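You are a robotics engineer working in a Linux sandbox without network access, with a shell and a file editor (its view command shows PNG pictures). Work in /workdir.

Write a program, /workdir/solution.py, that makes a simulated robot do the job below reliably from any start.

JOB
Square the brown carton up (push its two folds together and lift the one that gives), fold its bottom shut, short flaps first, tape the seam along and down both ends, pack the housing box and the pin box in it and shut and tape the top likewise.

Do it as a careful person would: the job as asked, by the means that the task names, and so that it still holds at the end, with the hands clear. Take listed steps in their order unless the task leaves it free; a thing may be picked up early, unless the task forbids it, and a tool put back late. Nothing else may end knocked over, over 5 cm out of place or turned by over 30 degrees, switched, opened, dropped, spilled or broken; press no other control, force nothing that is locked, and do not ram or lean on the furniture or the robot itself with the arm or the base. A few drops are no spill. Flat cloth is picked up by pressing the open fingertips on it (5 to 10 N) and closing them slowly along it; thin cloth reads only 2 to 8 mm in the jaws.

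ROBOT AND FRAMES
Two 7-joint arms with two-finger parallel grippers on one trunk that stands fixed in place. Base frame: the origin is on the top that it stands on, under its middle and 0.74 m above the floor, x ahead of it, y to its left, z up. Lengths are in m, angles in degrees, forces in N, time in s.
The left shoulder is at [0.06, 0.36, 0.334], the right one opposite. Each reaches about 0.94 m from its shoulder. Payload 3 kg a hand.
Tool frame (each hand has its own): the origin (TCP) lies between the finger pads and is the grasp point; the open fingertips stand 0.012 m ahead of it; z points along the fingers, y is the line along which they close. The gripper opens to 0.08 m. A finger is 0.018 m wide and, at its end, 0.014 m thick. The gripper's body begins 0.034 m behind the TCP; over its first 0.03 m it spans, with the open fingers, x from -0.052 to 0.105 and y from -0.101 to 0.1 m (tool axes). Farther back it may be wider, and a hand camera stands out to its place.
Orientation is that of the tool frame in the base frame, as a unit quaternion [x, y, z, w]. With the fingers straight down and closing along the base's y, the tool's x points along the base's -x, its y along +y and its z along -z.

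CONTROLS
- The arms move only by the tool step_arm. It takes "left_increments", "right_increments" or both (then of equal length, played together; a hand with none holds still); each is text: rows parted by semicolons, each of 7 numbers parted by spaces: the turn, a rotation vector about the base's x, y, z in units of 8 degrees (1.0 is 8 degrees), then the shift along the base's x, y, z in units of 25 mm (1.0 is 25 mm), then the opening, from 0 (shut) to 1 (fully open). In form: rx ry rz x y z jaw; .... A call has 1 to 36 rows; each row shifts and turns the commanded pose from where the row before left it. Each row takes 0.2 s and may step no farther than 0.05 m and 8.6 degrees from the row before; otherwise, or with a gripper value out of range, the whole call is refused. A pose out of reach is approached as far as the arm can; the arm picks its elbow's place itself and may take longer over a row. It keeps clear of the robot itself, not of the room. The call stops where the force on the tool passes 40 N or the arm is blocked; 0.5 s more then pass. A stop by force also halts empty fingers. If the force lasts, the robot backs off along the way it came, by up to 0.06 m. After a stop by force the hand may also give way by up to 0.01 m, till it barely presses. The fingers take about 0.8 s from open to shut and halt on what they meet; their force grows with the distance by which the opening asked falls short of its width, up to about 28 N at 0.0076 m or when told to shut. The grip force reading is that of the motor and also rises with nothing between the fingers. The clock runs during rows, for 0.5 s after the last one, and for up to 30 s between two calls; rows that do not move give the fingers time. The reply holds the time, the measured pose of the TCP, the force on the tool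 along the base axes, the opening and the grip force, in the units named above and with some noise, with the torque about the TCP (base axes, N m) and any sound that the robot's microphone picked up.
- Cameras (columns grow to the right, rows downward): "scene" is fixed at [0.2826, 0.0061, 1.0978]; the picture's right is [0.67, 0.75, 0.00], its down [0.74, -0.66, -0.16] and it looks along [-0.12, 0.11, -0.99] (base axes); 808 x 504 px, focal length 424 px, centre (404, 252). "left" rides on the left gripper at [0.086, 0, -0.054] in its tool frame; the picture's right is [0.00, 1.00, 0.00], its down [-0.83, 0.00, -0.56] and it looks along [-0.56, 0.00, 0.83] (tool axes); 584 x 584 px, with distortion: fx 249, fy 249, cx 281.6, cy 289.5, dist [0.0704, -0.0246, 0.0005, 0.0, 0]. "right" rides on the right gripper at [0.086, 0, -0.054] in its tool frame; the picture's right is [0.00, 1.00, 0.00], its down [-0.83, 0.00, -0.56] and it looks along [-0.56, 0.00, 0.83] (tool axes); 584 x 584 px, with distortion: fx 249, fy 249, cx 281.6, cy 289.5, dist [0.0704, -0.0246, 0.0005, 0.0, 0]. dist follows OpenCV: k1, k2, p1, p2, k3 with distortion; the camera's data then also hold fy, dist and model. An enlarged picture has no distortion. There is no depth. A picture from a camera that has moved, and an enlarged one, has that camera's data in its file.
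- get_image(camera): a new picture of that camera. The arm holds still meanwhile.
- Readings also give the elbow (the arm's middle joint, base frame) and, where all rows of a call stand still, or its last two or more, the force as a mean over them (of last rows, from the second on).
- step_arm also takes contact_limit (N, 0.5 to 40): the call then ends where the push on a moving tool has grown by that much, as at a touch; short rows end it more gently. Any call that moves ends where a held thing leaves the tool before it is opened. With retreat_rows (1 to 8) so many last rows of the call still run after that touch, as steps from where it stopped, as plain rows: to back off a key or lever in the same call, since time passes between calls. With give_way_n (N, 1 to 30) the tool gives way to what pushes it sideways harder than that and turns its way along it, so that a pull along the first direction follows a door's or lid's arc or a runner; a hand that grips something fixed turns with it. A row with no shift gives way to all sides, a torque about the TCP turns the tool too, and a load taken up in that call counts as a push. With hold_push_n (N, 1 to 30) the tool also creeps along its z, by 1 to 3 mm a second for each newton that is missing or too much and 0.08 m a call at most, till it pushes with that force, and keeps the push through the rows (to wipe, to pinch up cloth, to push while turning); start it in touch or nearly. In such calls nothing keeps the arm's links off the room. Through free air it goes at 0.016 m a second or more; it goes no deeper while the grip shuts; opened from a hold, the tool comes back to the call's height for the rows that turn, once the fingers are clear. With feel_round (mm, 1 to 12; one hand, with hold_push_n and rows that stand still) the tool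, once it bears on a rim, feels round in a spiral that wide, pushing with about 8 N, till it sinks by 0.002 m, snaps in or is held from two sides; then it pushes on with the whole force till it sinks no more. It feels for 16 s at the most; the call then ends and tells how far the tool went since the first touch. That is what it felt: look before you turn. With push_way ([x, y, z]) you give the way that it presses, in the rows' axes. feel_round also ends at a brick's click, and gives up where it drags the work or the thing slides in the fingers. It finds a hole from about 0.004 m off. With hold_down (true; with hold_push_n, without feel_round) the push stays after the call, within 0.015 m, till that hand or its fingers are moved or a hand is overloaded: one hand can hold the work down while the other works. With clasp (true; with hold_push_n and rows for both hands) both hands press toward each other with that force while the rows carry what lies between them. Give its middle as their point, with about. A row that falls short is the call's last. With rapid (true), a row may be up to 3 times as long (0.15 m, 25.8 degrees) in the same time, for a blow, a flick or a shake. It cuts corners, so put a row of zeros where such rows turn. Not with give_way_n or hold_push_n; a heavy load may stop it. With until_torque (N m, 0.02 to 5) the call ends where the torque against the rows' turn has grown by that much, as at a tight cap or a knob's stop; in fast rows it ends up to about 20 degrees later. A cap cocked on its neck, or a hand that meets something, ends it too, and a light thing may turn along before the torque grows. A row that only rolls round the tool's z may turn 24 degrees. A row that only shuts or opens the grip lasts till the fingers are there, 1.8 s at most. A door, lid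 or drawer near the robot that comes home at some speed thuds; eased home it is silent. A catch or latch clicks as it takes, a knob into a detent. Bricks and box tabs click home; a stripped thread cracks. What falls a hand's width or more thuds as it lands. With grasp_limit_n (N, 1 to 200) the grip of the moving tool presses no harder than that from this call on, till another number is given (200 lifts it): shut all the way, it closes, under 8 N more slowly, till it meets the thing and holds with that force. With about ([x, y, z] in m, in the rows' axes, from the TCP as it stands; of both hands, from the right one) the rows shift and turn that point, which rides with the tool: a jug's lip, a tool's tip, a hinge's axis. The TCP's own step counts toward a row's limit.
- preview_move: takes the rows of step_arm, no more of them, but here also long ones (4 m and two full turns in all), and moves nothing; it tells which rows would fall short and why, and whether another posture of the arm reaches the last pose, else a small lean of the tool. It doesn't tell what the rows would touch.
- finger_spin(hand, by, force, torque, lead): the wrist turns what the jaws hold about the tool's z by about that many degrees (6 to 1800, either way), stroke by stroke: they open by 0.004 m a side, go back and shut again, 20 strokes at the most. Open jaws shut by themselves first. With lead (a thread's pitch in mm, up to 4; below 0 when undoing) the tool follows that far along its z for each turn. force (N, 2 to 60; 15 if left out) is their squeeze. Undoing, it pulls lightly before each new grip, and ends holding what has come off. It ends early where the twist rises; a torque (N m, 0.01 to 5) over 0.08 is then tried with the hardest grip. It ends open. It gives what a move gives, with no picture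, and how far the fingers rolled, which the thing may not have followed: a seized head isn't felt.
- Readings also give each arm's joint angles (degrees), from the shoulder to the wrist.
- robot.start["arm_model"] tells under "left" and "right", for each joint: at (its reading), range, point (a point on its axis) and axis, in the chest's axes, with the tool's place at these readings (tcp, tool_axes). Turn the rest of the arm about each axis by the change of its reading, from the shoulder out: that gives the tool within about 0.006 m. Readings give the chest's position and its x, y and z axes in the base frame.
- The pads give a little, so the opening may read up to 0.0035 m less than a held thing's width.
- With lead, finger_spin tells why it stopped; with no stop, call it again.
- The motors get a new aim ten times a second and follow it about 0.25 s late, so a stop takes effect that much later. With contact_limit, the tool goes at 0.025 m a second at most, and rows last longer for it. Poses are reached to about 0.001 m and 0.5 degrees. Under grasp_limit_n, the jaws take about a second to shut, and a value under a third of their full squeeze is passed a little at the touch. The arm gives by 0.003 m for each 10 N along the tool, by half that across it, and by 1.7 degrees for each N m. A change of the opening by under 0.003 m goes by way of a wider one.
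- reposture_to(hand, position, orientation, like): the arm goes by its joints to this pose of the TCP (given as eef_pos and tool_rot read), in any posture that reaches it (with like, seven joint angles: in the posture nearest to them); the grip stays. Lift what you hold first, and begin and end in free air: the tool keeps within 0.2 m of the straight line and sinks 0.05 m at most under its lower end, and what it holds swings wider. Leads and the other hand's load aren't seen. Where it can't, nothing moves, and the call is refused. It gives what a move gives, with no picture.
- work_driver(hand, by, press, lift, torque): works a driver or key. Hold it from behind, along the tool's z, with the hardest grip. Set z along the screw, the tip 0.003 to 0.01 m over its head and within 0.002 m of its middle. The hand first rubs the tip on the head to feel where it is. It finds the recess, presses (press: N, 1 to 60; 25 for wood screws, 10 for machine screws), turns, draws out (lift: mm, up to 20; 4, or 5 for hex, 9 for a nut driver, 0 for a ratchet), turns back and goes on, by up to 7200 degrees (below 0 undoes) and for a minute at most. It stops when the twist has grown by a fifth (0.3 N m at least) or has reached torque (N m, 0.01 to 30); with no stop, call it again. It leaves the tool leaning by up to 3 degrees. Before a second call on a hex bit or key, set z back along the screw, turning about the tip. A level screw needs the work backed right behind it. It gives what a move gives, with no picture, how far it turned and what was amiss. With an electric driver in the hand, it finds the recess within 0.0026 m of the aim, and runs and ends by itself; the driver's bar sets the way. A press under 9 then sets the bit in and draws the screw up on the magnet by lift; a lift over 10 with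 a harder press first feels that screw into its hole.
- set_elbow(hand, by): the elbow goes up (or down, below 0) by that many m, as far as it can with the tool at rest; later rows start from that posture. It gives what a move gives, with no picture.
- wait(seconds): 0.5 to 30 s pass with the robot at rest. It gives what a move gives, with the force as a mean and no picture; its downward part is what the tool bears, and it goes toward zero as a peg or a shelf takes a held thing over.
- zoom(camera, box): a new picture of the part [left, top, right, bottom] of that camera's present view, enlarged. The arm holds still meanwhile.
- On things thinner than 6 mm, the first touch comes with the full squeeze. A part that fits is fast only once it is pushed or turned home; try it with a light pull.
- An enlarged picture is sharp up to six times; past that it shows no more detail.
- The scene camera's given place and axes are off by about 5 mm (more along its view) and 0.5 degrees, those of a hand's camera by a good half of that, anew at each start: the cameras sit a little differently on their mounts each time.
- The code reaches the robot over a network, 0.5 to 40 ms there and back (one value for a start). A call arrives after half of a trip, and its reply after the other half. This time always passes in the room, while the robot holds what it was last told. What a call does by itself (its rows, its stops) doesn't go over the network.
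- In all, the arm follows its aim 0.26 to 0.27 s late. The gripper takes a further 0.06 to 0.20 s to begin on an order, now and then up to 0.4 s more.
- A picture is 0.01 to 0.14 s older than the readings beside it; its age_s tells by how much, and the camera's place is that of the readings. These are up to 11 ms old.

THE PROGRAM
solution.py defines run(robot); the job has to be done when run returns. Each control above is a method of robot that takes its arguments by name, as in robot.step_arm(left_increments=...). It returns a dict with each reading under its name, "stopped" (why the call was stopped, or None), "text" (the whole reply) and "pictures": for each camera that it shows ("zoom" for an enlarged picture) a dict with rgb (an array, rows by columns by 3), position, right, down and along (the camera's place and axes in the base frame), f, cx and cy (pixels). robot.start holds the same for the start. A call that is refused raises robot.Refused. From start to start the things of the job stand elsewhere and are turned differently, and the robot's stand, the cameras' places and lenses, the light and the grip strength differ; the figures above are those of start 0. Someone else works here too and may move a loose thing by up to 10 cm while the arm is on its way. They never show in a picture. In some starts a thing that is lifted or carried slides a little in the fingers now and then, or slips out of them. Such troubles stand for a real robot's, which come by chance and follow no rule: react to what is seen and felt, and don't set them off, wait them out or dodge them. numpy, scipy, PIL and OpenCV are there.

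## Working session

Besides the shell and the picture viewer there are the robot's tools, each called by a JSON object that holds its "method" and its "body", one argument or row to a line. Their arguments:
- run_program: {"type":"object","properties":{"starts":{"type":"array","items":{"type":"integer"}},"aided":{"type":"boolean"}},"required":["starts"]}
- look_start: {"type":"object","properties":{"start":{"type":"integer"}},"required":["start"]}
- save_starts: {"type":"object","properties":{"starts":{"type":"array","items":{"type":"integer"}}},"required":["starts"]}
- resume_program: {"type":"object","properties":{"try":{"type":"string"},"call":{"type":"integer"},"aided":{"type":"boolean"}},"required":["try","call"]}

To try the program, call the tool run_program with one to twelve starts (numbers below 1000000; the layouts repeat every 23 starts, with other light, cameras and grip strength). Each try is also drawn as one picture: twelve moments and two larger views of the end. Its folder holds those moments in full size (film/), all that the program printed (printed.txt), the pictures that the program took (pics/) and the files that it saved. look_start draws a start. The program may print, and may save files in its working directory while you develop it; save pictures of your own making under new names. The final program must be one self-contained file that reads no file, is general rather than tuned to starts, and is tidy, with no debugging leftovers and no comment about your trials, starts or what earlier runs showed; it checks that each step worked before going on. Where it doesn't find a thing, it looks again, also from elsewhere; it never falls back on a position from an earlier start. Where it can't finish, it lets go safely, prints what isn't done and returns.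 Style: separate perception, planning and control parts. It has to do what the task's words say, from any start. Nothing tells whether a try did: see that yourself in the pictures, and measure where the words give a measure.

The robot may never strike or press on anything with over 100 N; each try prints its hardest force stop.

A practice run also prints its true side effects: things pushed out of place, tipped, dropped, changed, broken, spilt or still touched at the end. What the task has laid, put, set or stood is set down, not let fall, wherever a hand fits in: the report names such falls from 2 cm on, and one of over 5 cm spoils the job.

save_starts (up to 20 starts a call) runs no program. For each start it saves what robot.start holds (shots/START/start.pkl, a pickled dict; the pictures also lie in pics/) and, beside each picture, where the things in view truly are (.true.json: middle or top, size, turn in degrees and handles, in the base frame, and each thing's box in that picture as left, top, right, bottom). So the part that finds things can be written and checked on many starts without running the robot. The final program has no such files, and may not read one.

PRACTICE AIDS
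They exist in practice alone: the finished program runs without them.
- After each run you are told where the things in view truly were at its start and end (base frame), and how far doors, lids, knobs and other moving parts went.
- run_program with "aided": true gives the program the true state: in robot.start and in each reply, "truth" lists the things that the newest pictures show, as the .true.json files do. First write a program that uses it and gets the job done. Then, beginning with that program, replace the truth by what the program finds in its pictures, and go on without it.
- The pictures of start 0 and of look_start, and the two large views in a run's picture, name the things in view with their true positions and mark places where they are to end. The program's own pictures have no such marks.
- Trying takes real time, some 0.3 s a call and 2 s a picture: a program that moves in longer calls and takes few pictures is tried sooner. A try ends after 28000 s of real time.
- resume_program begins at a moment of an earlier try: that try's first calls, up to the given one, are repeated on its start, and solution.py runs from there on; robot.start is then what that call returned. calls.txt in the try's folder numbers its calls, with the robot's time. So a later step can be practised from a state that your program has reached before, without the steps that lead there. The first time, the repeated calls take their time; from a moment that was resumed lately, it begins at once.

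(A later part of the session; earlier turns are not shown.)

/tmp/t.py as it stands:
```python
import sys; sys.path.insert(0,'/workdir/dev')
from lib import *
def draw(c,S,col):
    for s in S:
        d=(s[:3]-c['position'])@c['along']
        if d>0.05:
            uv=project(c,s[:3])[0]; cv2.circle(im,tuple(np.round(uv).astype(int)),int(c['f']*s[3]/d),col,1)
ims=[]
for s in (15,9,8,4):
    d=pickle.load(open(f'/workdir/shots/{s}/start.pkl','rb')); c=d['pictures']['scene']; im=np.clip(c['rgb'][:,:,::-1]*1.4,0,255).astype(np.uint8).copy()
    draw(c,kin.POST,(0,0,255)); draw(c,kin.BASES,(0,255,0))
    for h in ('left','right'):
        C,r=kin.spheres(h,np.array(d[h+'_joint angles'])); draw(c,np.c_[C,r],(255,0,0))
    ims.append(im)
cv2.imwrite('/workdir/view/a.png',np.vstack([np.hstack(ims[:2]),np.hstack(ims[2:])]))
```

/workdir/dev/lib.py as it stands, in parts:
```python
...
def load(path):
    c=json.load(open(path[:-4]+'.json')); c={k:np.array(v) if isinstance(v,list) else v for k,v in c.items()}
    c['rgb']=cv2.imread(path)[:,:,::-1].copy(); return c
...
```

```bash
cd /workdir && cat dev/cl.py && cat dev/sq.py && cat dev/t.py && cat dev/sheet.py dev/film.py && cat solution.py && ls runs | tr '\n' ' ' && ls runs/044_start0 && ls shots/0 shots/0/pics
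```

```text
from sq import *
LEAF=(A(0.345+0.07+0.02,0,0.132-0.01),rot(Y,28),A(0.022,0.6,0.15))
def clasp(P,w,t):
    """right hand. w: angle in xz (0=+x, 90=up) of the tool's -x; t>0 leans the wrist that way, t<0 towards the camera"""
    d=A(co(w),0,si(w)); R=frame(Y*co(t)-d*si(t),-d)
    return P-R@A(-0.009*np.clip(t/8,-1,1),0,0.012),R
def mir(w): return kin.mirror('left',w[0],w[1])+tuple(w[2:])
def turn_way(c0,c1,psi,w0,ts,off,mid,n=8,half=0.124):
    """carton centre c0->c1 via mid, turning psi (+x -> +z positive). returns right-hand way and carton poses"""
    way=[];car=[]
    keys=[(c0,0,ts[0])]+[(mid[0]+(mid[1]-mid[0])*s,psi*s,ts[1]+(ts[2]-ts[1])*s) for s in np.linspace(0,1,n+1)]+[(c1,psi,ts[3])]
    for c,a,t in keys:
        Rc=rot(-Y,a); way.append(clasp(c+Rc@off-Y*half,w0+a,t)); car.append((c,Rc))
    return way,car
def score(way,car,hs,boxes,qs=None,step=4):
    poses=kin.interp(way,0.008,2.5); cp=kin.interp(car,1,1000)
    idx=[0]
    cs=[car[0]]
    for (a,b),(ca,cb) in zip(zip(way,way[1:]),zip(car,car[1:])):
        n=len(kin.interp([a,b],0.008,2.5))-1; r=rv(cb[1]@ca[1].T)
        cs+=[(ca[0]+(cb[0]-ca[0])*s,Rot.from_rotvec(r*s).as_matrix()@ca[1]) for s in np.arange(1,n+1)/n]
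    cs=cs[::2]; Cc=np.array([c[0] for c in cs]); Rc=np.array([c[1] for c in cs])
    def extra(S):
        C,r=kin.spheres('right',S); d=np.abs(np.einsum('nmki,mij->nmkj',C[:,:,:18]-Cc[None,:,None],Rc))-hs
        g=(np.linalg.norm(np.maximum(d,0),axis=-1)+np.minimum(d.max(-1),0)-r[:18]).min((1,2))/0.02
        hand=(C[:,:,18:,2]-r[18:]).min((1,2))/0.015
        return np.c_[g,hand]
    return kin.judge('right',way,step=step,qs=qs,extra=extra,boxes=boxes)
def search(f,x0,sig,lo,hi,it=300,seed=0,secs=100):
    import time; t0=time.time(); rg=np.random.default_rng(seed); x=np.array(x0,float); s=f(x)
    for i in range(it):
        y=np.clip(x+np.array(sig)*rg.normal(size=len(x))*(rg.uniform(size=len(x))<0.4)*rg.choice([0.3,1]),lo,hi); t=f(y)
        if t>=s: x,s=y,t
        if time.time()-t0>secs: break
    return x,s,i
def pivot(P,w,t,roll):
    """right hand, shut; the corner nearest to the wall (normal +y into the carton) sits at P"""
    d=A(co(w),0,si(w)); R=frame(Y*co(t)-d*si(t),-d)@rot(Z,roll); n=R.T@Y
    return P-R@A(0.009*np.clip(n[0]*20,-1,1),0.014*np.clip(n[1]*20,-1,1),0.012),R
BODY=np.array([[x,y,z] for x in(-.03,.03) for y in (-.1,.1) for z in (-.036,)]+[[-0.052,y,-0.04] for y in(-.02,.02)]+[[0.105,y,-0.036] for y in (-.02,.02)])
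def tool_at(P,rho,k,t,o=0.0):
    """right hand, tool -x towards rho, wrist leaning t towards rho+90k; P = middle of the fingertips' face when untilted"""
    d=A(co(rho),0,si(rho)); R0=frame(Y,-d); e=A(co(rho+90*k),0,si(rho+90*k)); T=rot(np.cross(Y,-e),t) if t else np.eye(3)
    edge=P+e*(0.009 if k%2==0 else 0.014+o/2)
    return edge+T@(P-Y*0.012-edge),T@R0
def turn2(c0,c1,psi,rho,k0,t0,k1,t1,off,v0,air,v1,o=0.0,half=0.124):
    keys=[(c0,0,k0,t0),(c0+Z*0.02,0,k0,t0),(v0[:3],0,k0,t0*v0[3]),(air,0,k0,0)]+[(air,psi*s,0,0) for s in (0.25,0.5,0.75,1)]+[(v1[:3],psi,k1,t1*v1[3]),(c1+Z*0.02,psi,k1,t1),(c1,psi,k1,t1)]
    way=[];car=[]
    for c,a,k,t in keys:
        Rc=rot(-Y,a); way.append(tool_at(c+Rc@off-Y*half,rho+a,k,t,o)); car.append((c,Rc))
    return way,car
def carton_gap(car,hs,boxes):
    g=9
    for (c0,R0),(c1,R1) in zip(car[1:-1],car[2:-1]):
        for s in (0,.33,.66,1):
            R=Rot.from_rotvec(rv(R1@R0.T)*s).as_matrix()@R0; box=(c0+(c1-c0)*s,R,hs)
            g=min(g,kin.box_gap(kin.POST[:,:3],kin.POST[:,3]-0.01,box).min())
            V=box[0]+(np.array([[a,0,b] for a in(-1,0,1) for b in(-1,0,1)])*hs)@R.T
            g=min(g,V[:,2].min())
            for b in boxes: g=min(g,kin.box_gap(V,0,b).min()+0.01)
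    return g
def tip_pose(h,c,yaw,roll,t=26,w=0,gap=0.0,half=0.124):
    """shut fingertips on a short wall; the tool's axis meets the wall opposite c. roll 0 = camera up, positive = +x goes up"""
    e=A(co(w),0,si(w)); R=rot(np.cross(Y,-e),t)@frame(Y,Z)@rot(-Z,roll); n=R.T@Y
    p=-Y*(half+gap)-R[:,2]*(0.012+(0.009*abs(n[0])+0.014*abs(n[1]))/n[2])
    p,R=kin.mirror(h,p,R); G=rot(Z,yaw); return c+G@p,G@R
def txt(b): return [l for l in b.s['text'].split('\n') if not any(l.startswith(k) for k in ('time_s','left','right','chest'))]
def on_flap(Hh,u,a,r,R,press=0.0):
    dd=u*si(a)+Z*co(a); n=-u*co(a)+Z*si(a); m=R.T@n
    return Hh+dd*r+n*(0.004+0.009*abs(m[0])+0.014*abs(m[1])-press)-R[:,2]*0.012,R
def carton(b,cam='scene'):
    b.img(cam); T={t['name'].replace('brown carton','').strip():t for t in b.s['truth'] if 'carton' in t['name']}
    return T
def pick(d,h,ways,boxes=(),go=True,near=0.0003):
    b=d.b; res=[]
    for i,w in enumerate(ways):
        for s,p,parts in kin.judge(h,w,other=b.q(OTHER[h]),step=4)[:12]: res.append((min(s,0.7)-near*np.abs(p[0]-b.q(h)).sum(),s,i,p,parts))
    res.sort(key=lambda r:-r[0]); _,s,i,p,parts=res[0]
    print('pick',h,i,round(s,2),parts.round(1),p[0].round().astype(int).tolist(),p[-1].round().astype(int).tolist())
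    if go: joint_move(b,h,p[0],boxes); d.sync([h])
    return i
def tt(b,h):
    T=carton(b,h); print('    ',' '.join(f"{k}:{t.get('now',t.get('yaw'))}{t.get('centre',t.get('top'))}" for k,t in sorted(T.items()) if 'top' not in k and 'back w' not in k and 'inside' not in k and 'right w' not in k).replace(' bottom flap','F').replace(' wall','W'))
    return T
def crease_way(Hh,u,R,o=0.07,r=0.062,depth=0.036):
    """inner finger (along u) presses the flap down at radius r; returns TCP way"""
    W=[]
    for a in range(40,91,10):
        e=Hh+(u*si(a)+Z*co(a))*r+(-u*co(a)+Z*si(a))*0.004; W.append((e-u*(o/2+0.014)+Z*0.012,R))
    r-=0.014
    for a in np.linspace(90,90+np.degrees(np.arcsin(depth/r)),5)[1:]:
        e=Hh+(u*si(a)+Z*co(a))*r+(-u*co(a)+Z*si(a))*0.004; W.append((e-u*(o/2)+Z*0.012,R))
    return W
AWAY=A(-55,-15,0,110,0,80,-20)
def edge_fold(d,h,Hh,u,R,last=90,report=None):
    b=d.b; top=Hh+Z*(0.086+0.012)-u*0.004
    d.mv(h,top+Z*0.006,R); d.mv(h,top-Z*0.006,v=0.001,contact_limit=2); p0=b.p(h); print('touch',(p0-top).round(4)); p0=top+Z*(p0-top)[2]
    W=[(p0+u*(0.086*si(a)+0.004*(1-co(a)))+Z*(0.086*(co(a)-1)+0.004*si(a)-0.0008*min(1,a/5)),R) for a in range(0,last+1,5)]
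    for i in (range(0,len(W),3) if report else [0]):
        d.go(**{h:W[i:i+3] if report else W},v=0.004,settle=3); print(min(last,5*i+10),b.F(h))
        if report: tt(b,h)
    return W
def edge_way(Hh,u,R,last=90):
    top=Hh+Z*(0.086+0.012)-u*0.004
    return [(top+Z*0.03,R)]+[(top+u*0.086*si(a)-Z*0.086*(1-co(a)),R) for a in range(0,last+1,15)]
def held_extra(h,other=None):
    def f(S): return (kin.free_gap(h,S,held=GUN_HELD,other=other).min(1)/0.03)[:,None]
    return f
def raw(b,h,d,k=1,still=3,**kw):
    return b.up(b.r.step_arm(**{h+'_increments':'; '.join([f'0 0 0 {d[0]/.025:.5f} {d[1]/.025:.5f} {d[2]/.025:.5f} {b.jaw[h]}']*k+[f'0 0 0 0 0 0 {b.jaw[h]}']*still)},**kw))
def gp(e,t,s,z,psi):
    """roller centre s along t from the near top edge e, z above the top; handle elevation psi from -t"""
    return gun_tool(e+t*s+Z*z,t,Z,180-psi)
def heard(b): return [l for l in txt(b) if 'heard' in l or 'leant' in l or 'left the' in l]
def gs(b,h,e,t,tag=''):
    c=b.p(h)+b.R(h)@ROLLER_T-e; print(f'[{b.n}] {tag} s {c@t:.4f} z {c[2]:.4f} lat {c@np.cross(t,Z):.4f} Ft {b.F(h)@t:.1f} Fz {b.F(h)[2]+4:.1f} Fl {b.F(h)@np.cross(t,Z):.1f} o {b.s[h+"_opening"]}',[x[:90] for x in txt(b) if 'so far' not in x])
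def fl(b,cam='scene'):
    T=carton(b,cam); print('     ',{k:t.get('now') for k,t in T.items() if 'bottom' in k or k=='left wall'},T.get('inside'))
    return T
def gpath(e,t,keys,ds=0.008,da=4):
    out=[]
    for a,b in zip(keys,keys[1:]):
        a,b=np.array(a,float),np.array(b,float); n=max(1,int(np.ceil(max(np.hypot(*(b-a)[:2])/ds,abs(b[2]-a[2])/da))))
        out+=[gp(e,t,*(a+(b-a)*i/n)) for i in range(1,n+1)]
    return out
def gnow(b,h,e,t):
    c=b.p(h)+b.R(h)@ROLLER_T-e; x=b.R(h)[:,0]; return (c@t,c[2],np.degrees(np.arctan2(x[2],-x@t))%360)
from lib import *
def sq_pose(B,u,phi,psi,tA,tC,sq=0.0):
    """B: hinge on table (3-vector). returns (pA,RA),(pC,RC)"""
    c=lambda a:np.cos(np.radians(a)); s=lambda a:np.sin(np.radians(a))
    out=0.004+0.004*s(phi)
    Ac=B+0.24*(-u*c(psi)+Z*s(psi))+Z*0.006; Cc=B+0.17*(u*c(phi-psi)+Z*s(phi-psi))+Z*0.006
    d=unit(Cc-Ac); Ac=Ac-d*(out-sq); Cc=Cc+d*(out-sq)
    RA=frame(-Z*c(tA)+u*s(tA),-u); RC=frame(-Z*c(tC)-u*s(tC),u)
    return (Ac+RA@A(0.009,0,-0.004),RA),(Cc+RC@A(0.009,0,-0.004),RC)
def sched(phi):
    e=max(0,phi-36); psi=0.7*e; return psi,0.3*e,max(0,psi-36)
co=lambda a:np.cos(np.radians(a)); si=lambda a:np.sin(np.radians(a))
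def handC(Ah,u,f,sq,tx=25,to=12,o=0.08,dz=0):
    """outer pad against fold C. Ah: hinge A on the table"""
    v=np.cross(u,Z); v=v if v[0]>0 else -v
    Rb=frame(-Z,-v); R=rot(np.cross(Z,u),to)@rot(np.cross(Z,v),tx)@Rb
    sg=np.sign(R[:,1]@u)
    C=Ah+u*(0.24+0.17*co(f)+0.004*si(f)-sq)+Z*(0.004+0.17*si(f)+dz)
    return C-R@A(0,sg*o/2,0.0095),R
def inner_tip(p,R,u,o=0.08): return p+R@A(0,-np.sign(R[:,1]@u)*(o/2+0.004),0.012)
def handA(Ah,u,f,sq):
    z=0.014+0.03*np.clip((f-55)/30,0,1); back=max(0.009,0.052+0.004/si(f)-(z+0.034-0.004)*co(f)/si(f)) if f>30 else 0.009
    return Ah-u*(back-sq)+Z*z,frame(-Z,-u)
def walls(Ah,u,f):
    v=np.cross(u,Z); d=u*co(f)+Z*si(f); Rd=np.column_stack([d,v,np.cross(d,v)]); Ru=np.column_stack([u,v,np.cross(u,v)])
    return [(Ah+d*0.085,Rd,A(0.085,0.135,0.004)),(Ah+d*0.17+u*0.12+Z*0.004,Ru,A(0.12,0.135,0.004))]
def handC(Ah,u,f,sq,tx=30,to=0,dv=-0.02,dz=0):
    """back of the shut fingers against fold C"""
    v=np.cross(u,Z); v=v if v[0]>0 else -v
    R=rot(np.cross(Z,u),to)@rot(np.cross(Z,v),tx)@frame(-Z,-v); sg=np.sign(R[:,1]@u)
    C=Ah+v*dv+u*(0.24+0.17*co(f)+0.004*si(f)-sq)+Z*(0.006+0.17*si(f)+dz)
    return C-R@A(0,-sg*0.012,0.006),R
def handA(Ah,u,f,sq,tx=0,dv=0):
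    v=np.cross(u,Z); v=v if v[0]>0 else -v
    z=0.014+0.012*si(tx)+0.03*np.clip((f-55)/30,0,1); back=max(0.009,0.052+0.004/si(f)-(z+0.034-0.004)*co(f)/si(f)) if f>30 else 0.009
    return Ah-u*(back-sq)+Z*z+v*dv,rot(np.cross(Z,v),tx)@frame(-Z,-u)
def handC(Ah,u,f,sq,tx=33,dv=0.01,dz=0,yw=80):
    """shut fingers against fold C, swinging round as it rises"""
    v=np.cross(u,Z); v=v if v[0]>0 else -v
    a=yw*np.clip((f-15)/65,0,1); w=v*co(a)-u*si(a)     # towards the wrist
    R=frame(-w*si(tx)-Z*co(tx),-w)
    C=Ah+v*dv+u*(0.24+0.17*co(f)+0.004*si(f)-sq)+Z*(0.006+0.17*si(f)+dz)
    tip=C-R@A(0,0,0.004)
    side=0.012*co(a)+0.009/co(tx)*si(a)
    return tip+u*side,R
from cl import *
import itertools
def tool_in_gun(side,lean,gx=-0.045):
    # tool axes in gun frame; wrist leans to the handle end
    z=A(si(lean),0,-co(lean)); R=frame(z,X*side); return A(gx,-0.015,0),R
GS=A([-0.135,-0.015,0,0.02],[-0.1,-0.015,0,0.02],[-0.07,-0.015,0,0.02],[0.0375,0.011,0,0.058],[0.1,-0.03,0,0.03],[0.1415,-0.049,0,0.025])
def pose(e,s,z,psi,g):
    G=gun_axes(-Y,Z,180-psi); c=e-Y*s+Z*z; o=c-G@A(0.1415,-0.049,0); return o+G@g[0],G@g[1]
KEYS=[(-0.04,-0.06,45),(-0.012,-0.06,45),(-0.012,0,45),(0,0.012,58),(0.04,0.012,62),(0.24,0.012,138),(0.26,0,140),(0.26,-0.06,140),(0.265,-0.06,124),(0.29,-0.03,120)]
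def way(e,g):
    out=[pose(e,*KEYS[0],g)]
    for a,b in zip(KEYS,KEYS[1:]):
        a,b=np.array(a),np.array(b); n=int(abs(b[2]-a[2])/12)+1; out+=[pose(e,*(a+(b-a)*i/n),g) for i in range(1,n+1)]
    return out
UPQ=A(0,-40,0,100,0,80,-20)
if __name__=='__main__':
  for h,(side,lean),xc,zt in itertools.product(('left','right'),((-1,0),(1,0),(1,20)),(0.17,0.195),(0.191,0.111)):
    g=tool_in_gun(side,lean); held=np.c_[(GS[:,:3]-g[0])@g[1],GS[:,3]]
    e=A(xc,0.124,zt)
    ex=lambda S:np.c_[kin.free_gap(h,S,held=held,other=UPQ).min(1)/0.03]
    o=kin.judge(h,way(e,g),step=4,extra=ex,boxes=[LEAF] if h=='right' else [])
    print(h,side,lean,xc,zt,kin.say(o))
"""sheet.py run [first [last]] [-c cols] [-h height] : contact sheet of a run's pictures -> view/a.png"""
import sys,glob,cv2,numpy as np,os
a=sys.argv[1:]; cols=3; H=420
if '-c' in a: i=a.index('-c'); cols=int(a[i+1]); del a[i:i+2]
if '-h' in a: i=a.index('-h'); H=int(a[i+1]); del a[i:i+2]
pat=''
if '-n' in a: i=a.index('-n'); pat=a[i+1]; del a[i:i+2]
runs=sorted(glob.glob('/workdir/runs/*'),key=lambda s:int(os.path.basename(s).split('_')[0]))
run=runs[-1] if (not a or a[0]=='.') else [r for r in runs if int(os.path.basename(r).split('_')[0])==int(a[0])][0]
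fs=sorted(glob.glob(run+'/pics/*.png')); num=lambda f:int(os.path.basename(f).split('_')[0])
if len(a)>1 and ',' in a[1]: fs=[f for f in fs if num(f) in [int(x) for x in a[1].split(',') if x]]
else: fs=[f for f in fs if (int(a[1]) if len(a)>1 else 1)<=num(f)<=(int(a[2]) if len(a)>2 else 9999)]
fs=[f for f in fs if pat in os.path.basename(f)]
ims=[]
for f in fs:
    im=cv2.imread(f); im=cv2.resize(im,(int(im.shape[1]*H/im.shape[0]),H),interpolation=cv2.INTER_AREA)
    g=np.percentile(im,98); im=np.clip(im*(235/max(g,120)),0,255).astype(np.uint8)
    cv2.putText(im,os.path.basename(f)[:-4],(4,16),0,0.5,(0,255,255),1); ims.append(im)
rows=[np.hstack(ims[i:i+cols]) for i in range(0,len(ims),cols)]; W=max(r.shape[1] for r in rows)
cv2.imwrite('/workdir/view/a.png',np.vstack([np.pad(r,((0,0),(0,W-r.shape[1]),(0,0))) for r in rows])); print(run,len(fs))
import sys,glob,cv2,numpy as np,os
runs=sorted(glob.glob('/workdir/runs/*'),key=lambda s:int(os.path.basename(s).split('_')[0]))
run=runs[-1] if sys.argv[1]=='.' else [r for r in runs if int(os.path.basename(r).split('_')[0])==int(sys.argv[1])][0]
fs=sorted(glob.glob(run+'/film/*.png')); idx=[int(x) for x in sys.argv[2].split(',')] if len(sys.argv)>2 else range(len(fs))
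ims=[]
for i in idx:
    im=cv2.imread(fs[i]); im=cv2.resize(im,(520,324) if len(idx)>4 else (700,437),interpolation=cv2.INTER_AREA); g=np.percentile(im,98); im=np.clip(im*(235/max(g,120)),0,255).astype(np.uint8); cv2.putText(im,os.path.basename(fs[i]),(4,16),0,0.5,(0,255,255),1); ims.append(im)
c=3 if len(idx)>4 else 2
while len(ims)%c: ims.append(ims[0]*0)
cv2.imwrite('/workdir/view/a.png',np.vstack([np.hstack(ims[i:i+c]) for i in range(0,len(ims),c)]))
import sys; sys.path.insert(0,'/workdir/dev')
from cl import *
def run(robot):
    b=Bot(robot); d=Duo(b); b.jaw['left']=0; b.jaw['right']=1; HELD['left']=GUN_HELD
    h='left'; t=-Y; e=A(0.187,0.113,0.19); c=b.img('scene')
    def go(*keys,lat=0,**kw): d.sync([h]); d.go(left=gpath(e+X*lat,t,[gnow(b,h,e,t)]+list(keys),0.015,5),v=0.04,w=8,settle=2,**kw)
    def push(F,n,dv,tag):
        raw(b,h,Z*0,1,10,hold_push_n=F,push_way=list(n)); gs(b,h,e,t,tag)
        raw(b,h,dv/5,5,3,hold_push_n=F,push_way=list(n)); gs(b,h,e,t,'   rolled')
    go((-0.04,-0.05,30),(-0.025,-0.05,82),(-0.014,-0.05,82)); push(5,t,Z*0.015,'wall th8')
    go((-0.02,-0.03,60),(-0.014,-0.025,60)); push(5,t,Z*0.015,'wall th30')
    go((-0.02,0.02,65),(0.005,0.02,65),(0.005,0.012,65)); push(5,-Z,t*0.035,'top')
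    for psi in (50,44,38,32):
        go((0.04,0.013+0.028*max(0,si(41.4-psi)),psi)); gs(b,h,e,t,f'cut {psi}'); raw(b,h,Z*0,1,10,hold_push_n=4,push_way=[0,0,-1]); gs(b,h,e,t,'   pressed')
    go((0.04,0.06,32),(0.04,0.06,80)); gs(b,h,e,t,'lifted'); zoom_at(b,'scene',c,e+t*0.03,0.25)
    d.sync(['right']); d.rel('right',Z*0.05,v=0.005,settle=3)
    joint_move(b,'right',A(0,-40,0,100,0,80,-20),[(A(0.187,0,0.1),np.eye(3),A(0.1,0.13,0.1))])
    for s,psi,lat in ((0.08,90,0.024),(0.11,90,0.018),(0.14,90,0.012),(0.17,90,0.007),(0.21,142,0)):
        go((s,0.025,psi),(s,0.014,psi),lat=lat); push(5,-Z,t*0.012,f'psi{psi} lat{lat}'); raw(b,h,Z*0.005,2)
    d.sync(); d.rel(h,A(0.14,-0.05,0.1)); gs(b,h,e,t)
    zoom_at(b,'scene',c,e+t*0.12,0.35)
003_start13 004_start0 005_start0 006_start0 007_start0 008_start0 009_start0 010_start0 011_start0 012_start0 013_start0 014_start0 015_start0 016_start0 017_start0 018_start0 019_start0 020_start0 021_start0 022_start0 023_start0 024_start0 025_start0 026_start0 027_start0 028_start0 029_start0 030_start0 031_start0 032_start0 033_start0 034_start0 035_start0 036_start0 037_start0 038_start0 039_start0 040_start0 041_start0 042_start0 043_start0 044_start0 calls.txt
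film
film.png
pics
printed.txt
solution.py
shots/0:
pics
start.pkl

shots/0/pics:
000_left.json
000_left.png
000_left.true.json
000_right.json
000_right.png
000_right.true.json
000_scene.json
000_scene.png
000_scene.true.json
```

View /workdir/start0/pics/000_scene.png

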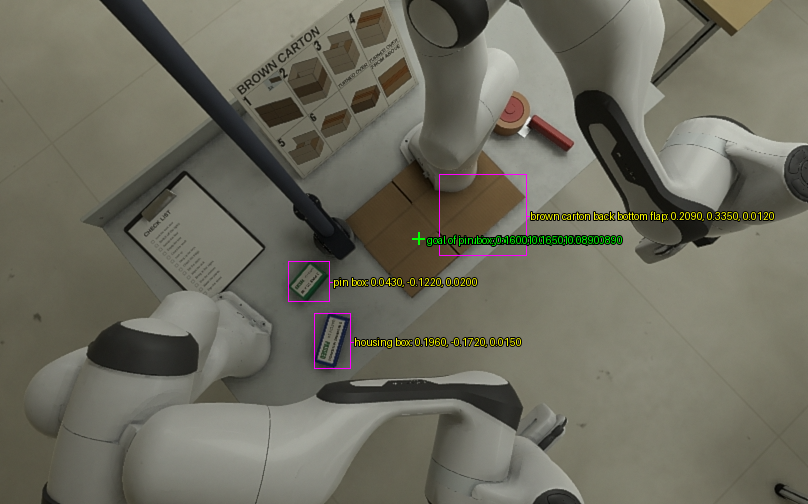

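```bash
cd /workdir/runs && for n in 021 025 026 027 028; do echo "=== $n"; cat ${n}_start0/solution.py; done
```

```text
=== 021
import sys; sys.path.insert(0,'/workdir/dev')
from sq import *
def sched(phi):
    e=max(0,phi-36); return 0.62*e,0.38*e,0.2*e
def run(robot):
    b=Bot(robot); d=Duo(b)
    u0=A(0.4226,0.9063,0); B0=A(0.234,-0.046,0)+0.12*u0; B1=A(0.27,0.035,0)
    def P(B,u,f,s): 
        w=sq_pose(B,u,f,*sched(f),sq=s); return [(w[i][0]+Z*0.004,w[i][1]) for i in (0,1)]
    o=P(B0,u0,0,-0.02); i_=P(B0,u0,0,0.006); e=P(B1,Y,0,0.006); e2=P(B1,Y,0,-0.02)
    d.go(left=(b.p('left')+Z*0.05,None,1),right=(b.p('right')+Z*0.05,None,1))
    park(b,'left')
    for k,h in enumerate(('right','left')): d.begin(h,[up(o[k],0.05),o[k],i_[k],e[k],e2[k],up(e2[k],0.05)])
    d.go(o[1],o[0]); d.go(i_[1],i_[0],v=0.005,settle=3); d.brief()
    d.go(e[1],e[0],v=0.008,w=3,settle=3); d.brief(); ang(b)
    d.go([e2[1],up(e2[1],0.05)],[e2[0],up(e2[0],0.05)])
    W=[P(B1,Y,f,0) for f in range(0,131,10)]
    for k,h in enumerate(('right','left')): d.begin(h,[up(e2[k],0.05),e2[k]]+[w[k] for w in W])
    d.go(e2[1],e2[0]); d.brief('ready')
    for f,s in ((0,0.006),(0,0.011),(4,0.011),(10,0.01),(20,0.007),(30,0.004),(40,0.002),(50,0),(60,0),(75,0),(90,0)):
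        w=P(B1,Y,f,s); d.go(w[1],w[0],v=0.005,settle=3); d.brief(f)
        if f in(10,40,60,90): ang(b)
=== 025
import sys; sys.path.insert(0,'/workdir/dev')
from sq import *
def run(robot):
    b=Bot(robot); d=Duo(b)
    u=A(co(85),si(85),0); Ah=A(0.25,-0.09,0)-0.12*u
    def ex(S):
      C,r=kin.spheres('right',S[:,-1]); return np.min([kin.box_gap(C[:,:15],r[:15],bx).min(-1) for f in (50,70,90) for bx in walls(Ah,u,f)],axis=0)/0.02
    wa=[up(handA(Ah,u,0,-0.02),0.04),handA(Ah,u,0,-0.02)]+[handA(Ah,u,f,0) for f in range(0,91,10)]
    o=kin.judge('right',wa,extra=ex); print(kin.say(o)); joint_move(b,'right',o[0][1][0]); d.sync()
    c0=handC(Ah,u,2,-0.02); d.begin('left',[up(c0,0.04),c0]+[handC(Ah,u,f,0) for f in range(2,131,8)])
    d.go(c0+(0,),wa[1]+(0.75,),settle=4); d.brief('ready')
    s=0.002
    for i in range(8):
        d.go(handC(Ah,u,2,s),handA(Ah,u,2,s),v=0.005,settle=3); F=b.F('left')@u
        if F>21: break
        s+=min(0.003,max(0.0005,(24-F)/5000))
    print(s,F)
    for f,k in ((5,0),(10,0.0005),(20,0.002),(30,0.004),(40,0.005),(50,0.005),(60,0.005),(70,0.005),(80,0.005),(90,0.005)):
        d.go(handC(Ah,u,f,s-k),handA(Ah,u,f,s-k),v=0.005,settle=3); d.brief(f)
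        if f in(10,40,60,80,90): ang(b)
        if abs(b.F('left')@u)>20 and f>=20: return
=== 026
import sys; sys.path.insert(0,'/workdir/dev')
from sq import *
def run(robot):
    b=Bot(robot); d=Duo(b); b.jaw['left']=0; b.jaw['right']=0.75
    u=A(co(87),si(87),0)
    b.wait(0.5); b.show('left')
    d.go(right=[(d.c['right'][0]-u*0.02,None),(d.c['right'][0]-u*0.02+X*0.2+Z*0.03,None)],v=0.01); d.brief('A away'); ang(b)
    p0=d.c['left'][0]; arc=lambda f:0.17*(u*co(f)+Z*si(f))
    for f in (95,105,115,125,130,120,110,100,95,90):
        d.mv('left',p0+arc(f)-arc(87),v=0.005,settle=3); print(f,b.F('left'),b.s['left_wrist_torque'])
        if f in(105,130,100,90): ang(b)
    d.rel('left',Z*0.04+u*0.02,v=0.005); ang(b); b.wait(10); ang(b); b.wait(30); ang(b)
=== 027
import sys; sys.path.insert(0,'/workdir/dev')
from cl import *
def run(robot):
    b=Bot(robot); d=Duo(b); b.jaw['left']=0; b.jaw['right']=0.75
    c0=A(0.242,-0.065,0.089); box=[(c0,rot(Z,-2),A(0.135,0.124,0.089))]
    d.rel('left',Z*0.05); d.brief(); print(txt(b))
    air=A(0.25,0,0.19); c1=A(0.2,0,0.135)
    def way(h):
        return [tip_pose(h,c0,-2,0,gap=0.025),tip_pose(h,c0,-2,0),tip_pose(h,c0+Z*0.03,-2,0)]+[tip_pose(h,air,0,r) for r in range(0,101,10)]+[tip_pose(h,c1+Z*0.02,0,100),tip_pose(h,c1,0,100)]
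    for h in ('right','left'):
        o=kin.judge(h,way(h)); print(kin.say(o)); joint_move(b,h,o[0][1][0],box); d.sync([h]); d.mv(h,jaw=0,settle=0); d.brief()
    W={h:way(h) for h in ('left','right')}
    d.go(**{h:tip_pose(h,c0,-2,0,gap=0.004) for h in W},v=0.005); d.brief('near'); ang(b)
    for h in W: d.c[h]=W[h][1]
    kw=dict(clasp=True,hold_push_n=10)
    d.go(**{h:W[h][1] for h in W},settle=8,**kw); d.brief('clasp'); print(txt(b)); print(b.p('left'),b.p('right')); ang(b)
    d.go(**{h:W[h][2:4] for h in W},v=0.01,**kw); d.brief('lift'); print(txt(b)); print(b.p('left'),b.p('right'),b.s['left_wrist_torque'],b.s['right_wrist_torque']); ang(b)
    for i in range(4,14,2):
        d.go(**{h:W[h][i:i+2] for h in W},v=0.01,**kw); d.brief('roll'); print(txt(b),b.s['left_wrist_torque'],b.s['right_wrist_torque']); ang(b)
    b.truth('carton')
=== 028
import sys; sys.path.insert(0,'/workdir/dev')
from cl import *
def run(robot):
    b=Bot(robot); d=Duo(b); b.jaw['left']=0; b.jaw['right']=0; HS=('left','right')
    air=A(0.25,0,0.19); c1=A(0.2,0,0.138); kw=dict(clasp=True,hold_push_n=8)
    for h in HS: d.c[h]=tip_pose(h,air,0,100)
    d.go(**{h:[tip_pose(h,air,0,97),tip_pose(h,c1+Z*0.02,0,97),tip_pose(h,c1,0,97)] for h in HS},v=0.007,**kw); d.brief('down'); ang(b)
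    d.go(**{h:tip_pose(h,c1,0,97,gap=0.03) for h in HS},v=0.004); d.brief('off'); ang(b)
    b.wait(3); ang(b); b.truth('carton')
    box=[(A(0.2,0,0.135),np.eye(3),A(0.1,0.135,0.135))]
    d.go(**{h:(d.c[h][0]+A(0.1,0.03 if h=='left' else -0.03,0.1),None) for h in HS})
    joint_move(b,'right',PARK,box); joint_move(b,'left',PARK,box); d.sync()
    T=carton(b); b.truth('carton')
```

```bash
cd /workdir/runs && for n in 032 034 036 040; do echo "=== $n"; cat ${n}_start0/solution.py; done; cat 026_start0/printed.txt | cut -c1-220 | tail -40
```

```text
=== 032
import sys; sys.path.insert(0,'/workdir/dev')
from cl import *
def run(robot):
    b=Bot(robot); d=Duo(b); b.jaw['left']=0; b.jaw['right']=0; HS=('left','right'); h='left'
    box=[(A(0.18,0.09,0.135),np.eye(3),A(0.1,0.135,0.135))]
    for h,u,Hh in (('left',Y,A(0.179,-0.029,0.183)),('right',-Y,A(0.179,0.211,0.183))):
        ways=[]
        for s in (1,-1):
            R=frame(-Z,s*X); W=crease_way(Hh-X*s*0.026,u,R); ways.append([up(W[0],0.06)]+W)
        w=ways[pick(d,h,ways,box)]
        d.mv(h,jaw=0.07/0.08,settle=2); d.go(**{h:w[1:7]},v=0.005,settle=3); d.brief('90'); tt(b,h)
        d.go(**{h:w[7:]},v=0.004,settle=3); d.brief('135'); tt(b,h)
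        for o in (0.045,0.03,0.022,0.016):
            d.mv(h,jaw=o/0.08,settle=3); b.show(h); tt(b,h)
        d.mv(h,jaw=0.07/0.08,settle=3); tt(b,h)
        d.go(**{h:w[-2:5:-1]},v=0.005); d.rel(h,Z*0.12,v=0.01); T=tt(b,h)
        joint_move(b,h,PARK,box); d.sync()
=== 034
import sys; sys.path.insert(0,'/workdir/dev')
from cl import *
def run(robot):
    b=Bot(robot); d=Duo(b); b.jaw['left']=0.87; b.jaw['right']=0; HS=('left','right'); h='left'
    box=[(A(0.19,0.0,0.135),np.eye(3),A(0.1,0.135,0.135))]
    R=b.R(h); s=np.sign(R[0,0]); print(s,b.p(h))
    p=A(0.176-s*0.026,-0.046,0.183-0.02)
    d.mv(h,p+Z*0.04,R); d.mv(h,p,R,v=0.005); d.mv(h,jaw=0.016/0.08,settle=3); tt(b,h)
    d.rel(h,A(0.02,-0.074,0.003),v=0.006); d.brief('dragged'); d.mv(h,jaw=0.07/0.08,settle=3)
    d.rel(h,Z*0.13,v=0.01); T=tt(b,h)
    joint_move(b,h,AWAY,box); d.sync()
    h='right'; G=rot(Z,T['']['yaw']-90); u=-G[:,1]
    Hh=np.array(T['left wall']['centre'])-u*0.242; Hh[2]=0.183; print('Hh',Hh)
    ways=[]
    for s in (1,-1):
        v=np.cross(u,Z); R=frame(-Z,s*v); W=crease_way(Hh-v*s*0.026,u,R); ways.append([up(W[0],0.06)]+W)
    w=ways[pick(d,h,ways,box)]
    d.mv(h,jaw=0.07/0.08,settle=2); d.go(**{h:w[1:]},v=0.005,settle=1); d.brief('135')
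    d.mv(h,jaw=0.015/0.08,settle=3); b.show(h); tt(b,h)
    d.mv(h,jaw=0.07/0.08,settle=3)
    d.go(**{h:w[-2:5:-1]},v=0.005); d.rel(h,Z*0.12,jaw=0,v=0.01); T=tt(b,h)
    for name,sg in (('back',1),('front',-1)):
        t=T[name+' bottom flap']; u=rot(Z,T['']['yaw']-90)@X*sg; Hh=np.array(t['centre'])+u*0.002; Hh[2]=0.187
        ways=[edge_way(Hh,u,frame(-Z,s*np.cross(u,Z)),75) for s in (1,-1)]
        w=ways[pick(d,h,ways,box)]
        W=edge_fold(d,h,Hh,u,w[0][1],90,report=name=='back'); tt(b,h)
        d.go(**{h:W[-2:7:-1]},v=0.008); d.rel(h,Z*0.06); T=tt(b,h)
=== 036
import sys; sys.path.insert(0,'/workdir/dev')
from cl import *
def run(robot):
    b=Bot(robot); d=Duo(b); b.jaw['left']=0; b.jaw['right']=0.5; HS=('left','right')
    h='right'; G=rot(Z,8)
    for i in range(1,5): d.rel(h,-G[:,0]*0.005,jaw=0.5+i*0.125,settle=2)
    b.show(h)
    for i in range(8):
        d.rel(h,-Z*0.0015,settle=3); b.show(h)
        if b.F(h)[2]>22: break
    T=tt(b,h); G=rot(Z,T['']['yaw']-90); C=np.array(T['']['centre'])-G[:,0]*0.088; C[2]=0.191
    h='left'; t=-G[:,1]; e=C-t*0.124
    d.go(left=gun_tool(e-t*0.022-Z*0.055,Z,-t,30),v=0.01,settle=3); b.show(h)
    d.rel(h,t*0.02,v=0.001,contact_limit=4); b.show(h); off=(b.p(h)-gun_tool(e-t*0.012-Z*0.055,Z,-t,30)[0])@t; print('off',off); e=e+t*off
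    d.go(left=gun_tool(e-t*0.011-Z*0.055,Z,-t,30),settle=3); b.show(h)
    for z in (-0.045,-0.03,-0.015,0):
        d.go(left=gun_tool(e-t*0.011+Z*z,Z,-t,30),v=0.005,settle=3); b.show(h)
    c=b.img('scene'); zoom_at(b,'scene',c,e,0.25)
    for a in (30,60,90):
        d.go(left=gun_tool(e+0.011*(-t*co(a)+Z*si(a)),Z,-t,30-a/6),v=0.005,settle=3); b.show(h)
    for s in (0.01,0.03,0.06):
        d.go(left=gun_tool(e+0.011*Z+t*s,t,Z,105),v=0.005,settle=3); b.show(h); b.show('right')
    zoom_at(b,'scene',c,e,0.25); tt(b,'right')
=== 040
import sys; sys.path.insert(0,'/workdir/dev')
from cl import *
def run(robot):
    b=Bot(robot); d=Duo(b); b.jaw['left']=0; b.jaw['right']=1; HELD['left']=GUN_HELD
    d.rel('left',A(0.06,0.03,0))
    h='right'; d.mv(h,b.p(h)+A(-0.006,-0.01,-0.002),rot(Z,-12)@b.R(h),v=0.003,w=2,settle=3); b.show(h)
    raw(b,h,Z*0,1,12,hold_push_n=25,hold_down=True); b.show(h); d.sync()
    T=tt(b,h); G=rot(Z,T['']['yaw']-90); C=np.array(T['']['centre'])-G[:,0]*0.088; C[2]=0.191
    h='left'; t=-G[:,1]; e=C-t*0.124
    c=b.img('scene')
    for th,F in ((75,8),(75,16),(110,10),(45,10)):
        w=[gun_tool(e-t*0.04-Z*0.05,Z,-t,th),gun_tool(e-t*0.012-Z*0.05,Z,-t,th),gun_tool(e-t*0.012-Z*0.02,Z,-t,th)]
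        o=kin.judge(h,[(b.p(h),b.R(h))]+w,qs=[b.q(h)],extra=held_extra(h,b.q('right'))); print(th,F,kin.say(o))
        if o[0][0]<-0.3: continue
        d.go(left=w[0],v=0.01); d.go(left=gun_tool(e-t*0.016-Z*0.05,Z,-t,th),v=0.01,settle=2)
        for i in range(14):
            raw(b,h,t*0.002)
            if b.F(h)@-t>F: break
        b.show(h); raw(b,h,Z*0.004,6); b.show(h); b.show('right')
        raw(b,h,-t*0.005,8); b.show(h); d.sync()
        zoom_at(b,'scene',c,e,0.25)
    b.truth('gun')
[1]  l p [0.2737 0.0429 0.1819] F [ 2.4  9.2 12.2] T [0.04, 0.07, -0.06] o 0.0 21.8 q [84, 4, -22, 137, -12, 71, -17]  
[2] A away l F[2.  1.8 6.9] e[-1. -2. -1.] q[84, 4, -22, 137, -12, 71, -17] r F[-0.9  0.1 -0.1] e[-199.    7.  -32.] q[26, 11, -18, 166, -134, -5, 57] 
     C:[0.24, -0.097, 0.002],88.0,0 fBf:-0.0 ftf:0.0 kBf:0.0 ktf:0.0 kw:93.5 lBf:0.4 ltf:0.3 lw:86.5 rBf:-0.0 rtf:-0.0 rw:86.5
95 [0.3 7.  5.6] [0.04, 0.05, -0.03]
105 [0.9 2.9 0.6] [0.07, 0.01, -0.02]
     C:[0.241, -0.067, 0.011],87.0,5 fBf:-0.0 ftf:0.0 kBf:0.0 ktf:0.0 kw:69.2 lBf:1.2 ltf:0.3 lw:110.8 rBf:-0.0 rtf:-0.0 rw:110.8
115 [-1.3  5.6  5.9] [0.12, 0.1, -0.09]
125 [-1.3  8.1  8.7] [-0.34, 0.1, -0.16]
130 [0.5 5.9 6.6] [-0.26, 0.06, 0.0]
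     C:[0.244, -0.051, 0.033],87.0,15 fBf:-0.0 ftf:0.4 kBf:-0.6 ktf:0.0 kw:45.0 lBf:1.0 ltf:0.3 lw:135.0 rBf:-0.0 rtf:-0.0 rw:135.0
120 [-1.   5.7  4.9] [-0.19, 0.06, -0.08]
110 [1.  3.1 0.6] [0.02, -0.02, -0.06]
100 [-0.1  0.1  3.3] [0.0, 0.06, -0.02]
     C:[0.242, -0.064, 0.014],88.0,6 fBf:-0.0 ftf:0.4 kBf:-0.4 ktf:0.0 kw:65.2 lBf:1.0 ltf:0.3 lw:114.8 rBf:-0.0 rtf:-0.0 rw:114.8
95 [-1.7 -1.5  8.6] [-0.04, 0.08, 0.01]
90 [-2.8 -1.3 12.1] [-0.07, 0.17, 0.0]
     C:[0.242, -0.065, 0.002],88.0,0 fBf:-0.0 ftf:0.4 kBf:-0.4 ktf:0.0 kw:80.7 lBf:1.0 ltf:0.2 lw:99.3 rBf:-0.0 rtf:-0.0 rw:99.3
     C:[0.242, -0.065, 0.002],88.0,0 fBf:-0.0 ftf:0.4 kBf:-0.4 ktf:0.0 kw:90.0 lBf:1.0 ltf:0.2 lw:90.0 rBf:-0.0 rtf:-0.0 rw:90.0
     C:[0.242, -0.065, 0.002],88.0,0 fBf:-0.0 ftf:0.4 kBf:-0.4 ktf:0.0 kw:90.0 lBf:1.0 ltf:0.2 lw:90.0 rBf:-0.0 rtf:-0.0 rw:90.0
     C:[0.242, -0.065, 0.002],88.0,0 fBf:-0.0 ftf:0.4 kBf:-0.4 ktf:0.0 kw:90.0 lBf:1.0 ltf:0.2 lw:90.0 rBf:-0.0 rtf:-0.0 rw:90.0
```

```bash
cd /workdir && python3 - <<'E'
import json,pickle,numpy as np
np.set_printoptions(precision=3,suppress=True,linewidth=200)
for s in range(23):
    d=pickle.load(open(f'shots/{s}/start.pkl','rb'))
    T={}
    for c in('scene','left','right'):
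        t=json.load(open(f'shots/{s}/pics/000_{c}.true.json'))
        t=t if isinstance(t,list) else t.get('things',t)
        for x in t: T[x['name']]=x
    if s in(0,2): print(list(T)); print([T[k] for k in T if 'leaf' in k or 'instr' in k or 'gun' in k])
    f=lambda k:next((f"{np.array(T[n]['centre'])[:2]} {T[n].get('yaw')}" for n in T if k in n),'-')
    print(s,np.array(d['arm_model']['right']['point'][0]),'cam',np.array(d['pictures']['scene']['position']),int(d['pictures']['scene']['f']),'L',f('leaf'),'G',f('gun'),'H',f('housing'),'P',f('pin box'))
E
```

```text
['housing box', 'brown carton inside', 'pin box', 'brown carton back bottom flap']
[]
0 [ 0.06 -0.36  0.  ] cam [0.283 0.006 1.098] 423 L - G - H [ 0.196 -0.172] -57.0 P [ 0.043 -0.122] -80.0
1 [ 0.06 -0.36  0.  ] cam [ 0.376 -0.084  1.058] 490 L - G - H [ 0.193 -0.101] 100.0 P [ 0.004 -0.161] -43.0
['housing box', 'brown carton inside', 'pin box', 'leaflet', 'brown carton back top flap', 'red tape gun', 'clipboard']
[{'name': 'leaflet', 'centre': [0.529, -0.25, 0.133], 'size': [0.42, 0.193, 0.265], 'yaw': -90.0, 'tilt': 0, 'foot_top_z': [0.0, 0.265], 'box': [286, 160, 603, 479]}, {'name': 'red tape gun', 'centre': [0.164, -0.586, 0.029], 'size': [0.307, 0.125, 0.058], 'yaw': 10.0, 'tilt': 0, 'foot_top_z': [0.0, 0.058], 'handles': [[0.075, -0.619, 0.029]], 'box': [65, -32, 141, 29]}]
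2 [ 0.06 -0.36  0.  ] cam [-0.059 -0.061  1.071] 569 L [ 0.529 -0.25 ] -90.0 G [ 0.164 -0.586] 10.0 H [0.092 0.176] 35.0 P [0.215 0.147] -77.0
3 [ 0.06 -0.36  0.  ] cam [-0.079 -0.057  1.119] 504 L [ 0.559 -0.073] -87.0 G - H [0.066 0.174] 157.0 P [0.243 0.132] -16.0
4 [ 0.06 -0.36  0.  ] cam [-0.049  0.004  1.105] 435 L [ 0.537 -0.137] -85.0 G - H [0.105 0.181] -96.0 P [0.233 0.165] 107.0
5 [ 0.06 -0.36  0.  ] cam [ 0.009 -0.111  1.076] 577 L [ 0.523 -0.193] -91.0 G [ 0.243 -0.574] -3.0 H [0.067 0.124] -100.0 P [0.343 0.045] -138.0
6 [ 0.06 -0.36  0.  ] cam [0.348 0.007 1.089] 605 L - G - H [ 0.196 -0.107] 104.0 P [ 0.072 -0.189] -155.0
7 [ 0.06 -0.36  0.  ] cam [ 0.442 -0.052  1.106] 667 L - G - H [ 0.198 -0.205] 14.0 P [ 0.045 -0.175] 105.0
8 [ 0.06 -0.36  0.  ] cam [0.602 0.06  1.056] 660 L - G - H [ 0.197 -0.1  ] 80.0 P [ 0.054 -0.152] 176.0
9 [ 0.06 -0.36  0.  ] cam [-0.026  0.051  1.019] 392 L [ 0.529 -0.25 ] -90.0 G [ 0.164 -0.586] 10.0 H [0.114 0.112] -84.0 P [0.254 0.135] 35.0
10 [ 0.06 -0.36  0.  ] cam [-0.087 -0.089  1.056] 607 L [ 0.498 -0.187] -78.0 G [ 0.227 -0.554] 27.0 H [0.036 0.171] -114.0 P [0.229 0.111] 126.0
11 [ 0.06 -0.36  0.  ] cam [-0.06  -0.113  1.119] 692 L [ 0.471 -0.053] -87.0 G - H [0.047 0.132] -116.0 P [0.181 0.184] 161.0
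12 [ 0.06 -0.36  0.  ] cam [ 0.027 -0.04   1.082] 448 L [ 0.566 -0.134] -90.0 G [ 0.255 -0.6  ] 34.0 H [0.042 0.162] -24.0 P [0.218 0.146] 116.0
13 [ 0.06 -0.36  0.  ] cam [-0.102  0.029  1.106] 601 L [ 0.453 -0.284] -93.0 G - H [0.233 0.171] -90.0 P [0.039 0.197] 114.0
14 [ 0.06 -0.36  0.  ] cam [-0.005  0.118  1.048] 408 L [ 0.529 -0.25 ] -90.0 G [ 0.164 -0.586] 10.0 H [0.043 0.137] -142.0 P [0.258 0.1  ] -23.0
15 [ 0.06 -0.36  0.  ] cam [-0.77   0.539  1.456] 692 L [ 0.49  -0.091] -76.0 G [ 0.246 -0.492] 3.0 H [0.043 0.199] -159.0 P [0.192 0.217] -22.0
16 [ 0.06 -0.36  0.  ] cam [0.298 0.045 1.098] 588 L - G - H [ 0.182 -0.109] 94.0 P [ 0.071 -0.166] 74.0
17 [ 0.06 -0.36  0.  ] cam [0.461 0.079 1.048] 661 L - G - H [ 0.164 -0.151] 116.0 P [ 0.038 -0.199] 83.0
18 [ 0.06 -0.36  0.  ] cam [0.542 0.032 1.032] 692 L - G - H [ 0.21  -0.087] -49.0 P [ 0.085 -0.151] -31.0
19 [ 0.06 -0.36  0.  ] cam [0.279 0.057 1.092] 654 L - G - H [ 0.192 -0.162] -2.0 P [ 0.023 -0.137] -117.0
20 [ 0.06 -0.36  0.  ] cam [0.421 0.107 1.125] 681 L - G - H [ 0.183 -0.152] 82.0 P [ 0.004 -0.157] -166.0
21 [ 0.06 -0.36  0.  ] cam [-0.006  0.036  1.06 ] 466 L [ 0.529 -0.25 ] -90.0 G [ 0.164 -0.586] 10.0 H [0.12 0.14] 3.0 P [0.253 0.108] 59.0
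22 [ 0.06 -0.36  0.  ] cam [0.294 0.155 1.074] 675 L - G - H [ 0.204 -0.112] 144.0 P [ 0.017 -0.173] 66.0
```

```bash
cd /workdir && python3 - <<'E'
import cv2,numpy as np
ims=[]
for s in range(24):
    im=cv2.imread(f'shots/{s}/pics/000_scene.png'); im=cv2.resize(im,(404,252),interpolation=cv2.INTER_AREA); cv2.putText(im,str(s),(4,18),0,0.7,(0,255,255),2); ims.append(im)
cv2.imwrite('view/a.png',np.vstack([np.hstack(ims[i:i+4]) for i in range(0,24,4)]))
E
```

```text
(no output)
```

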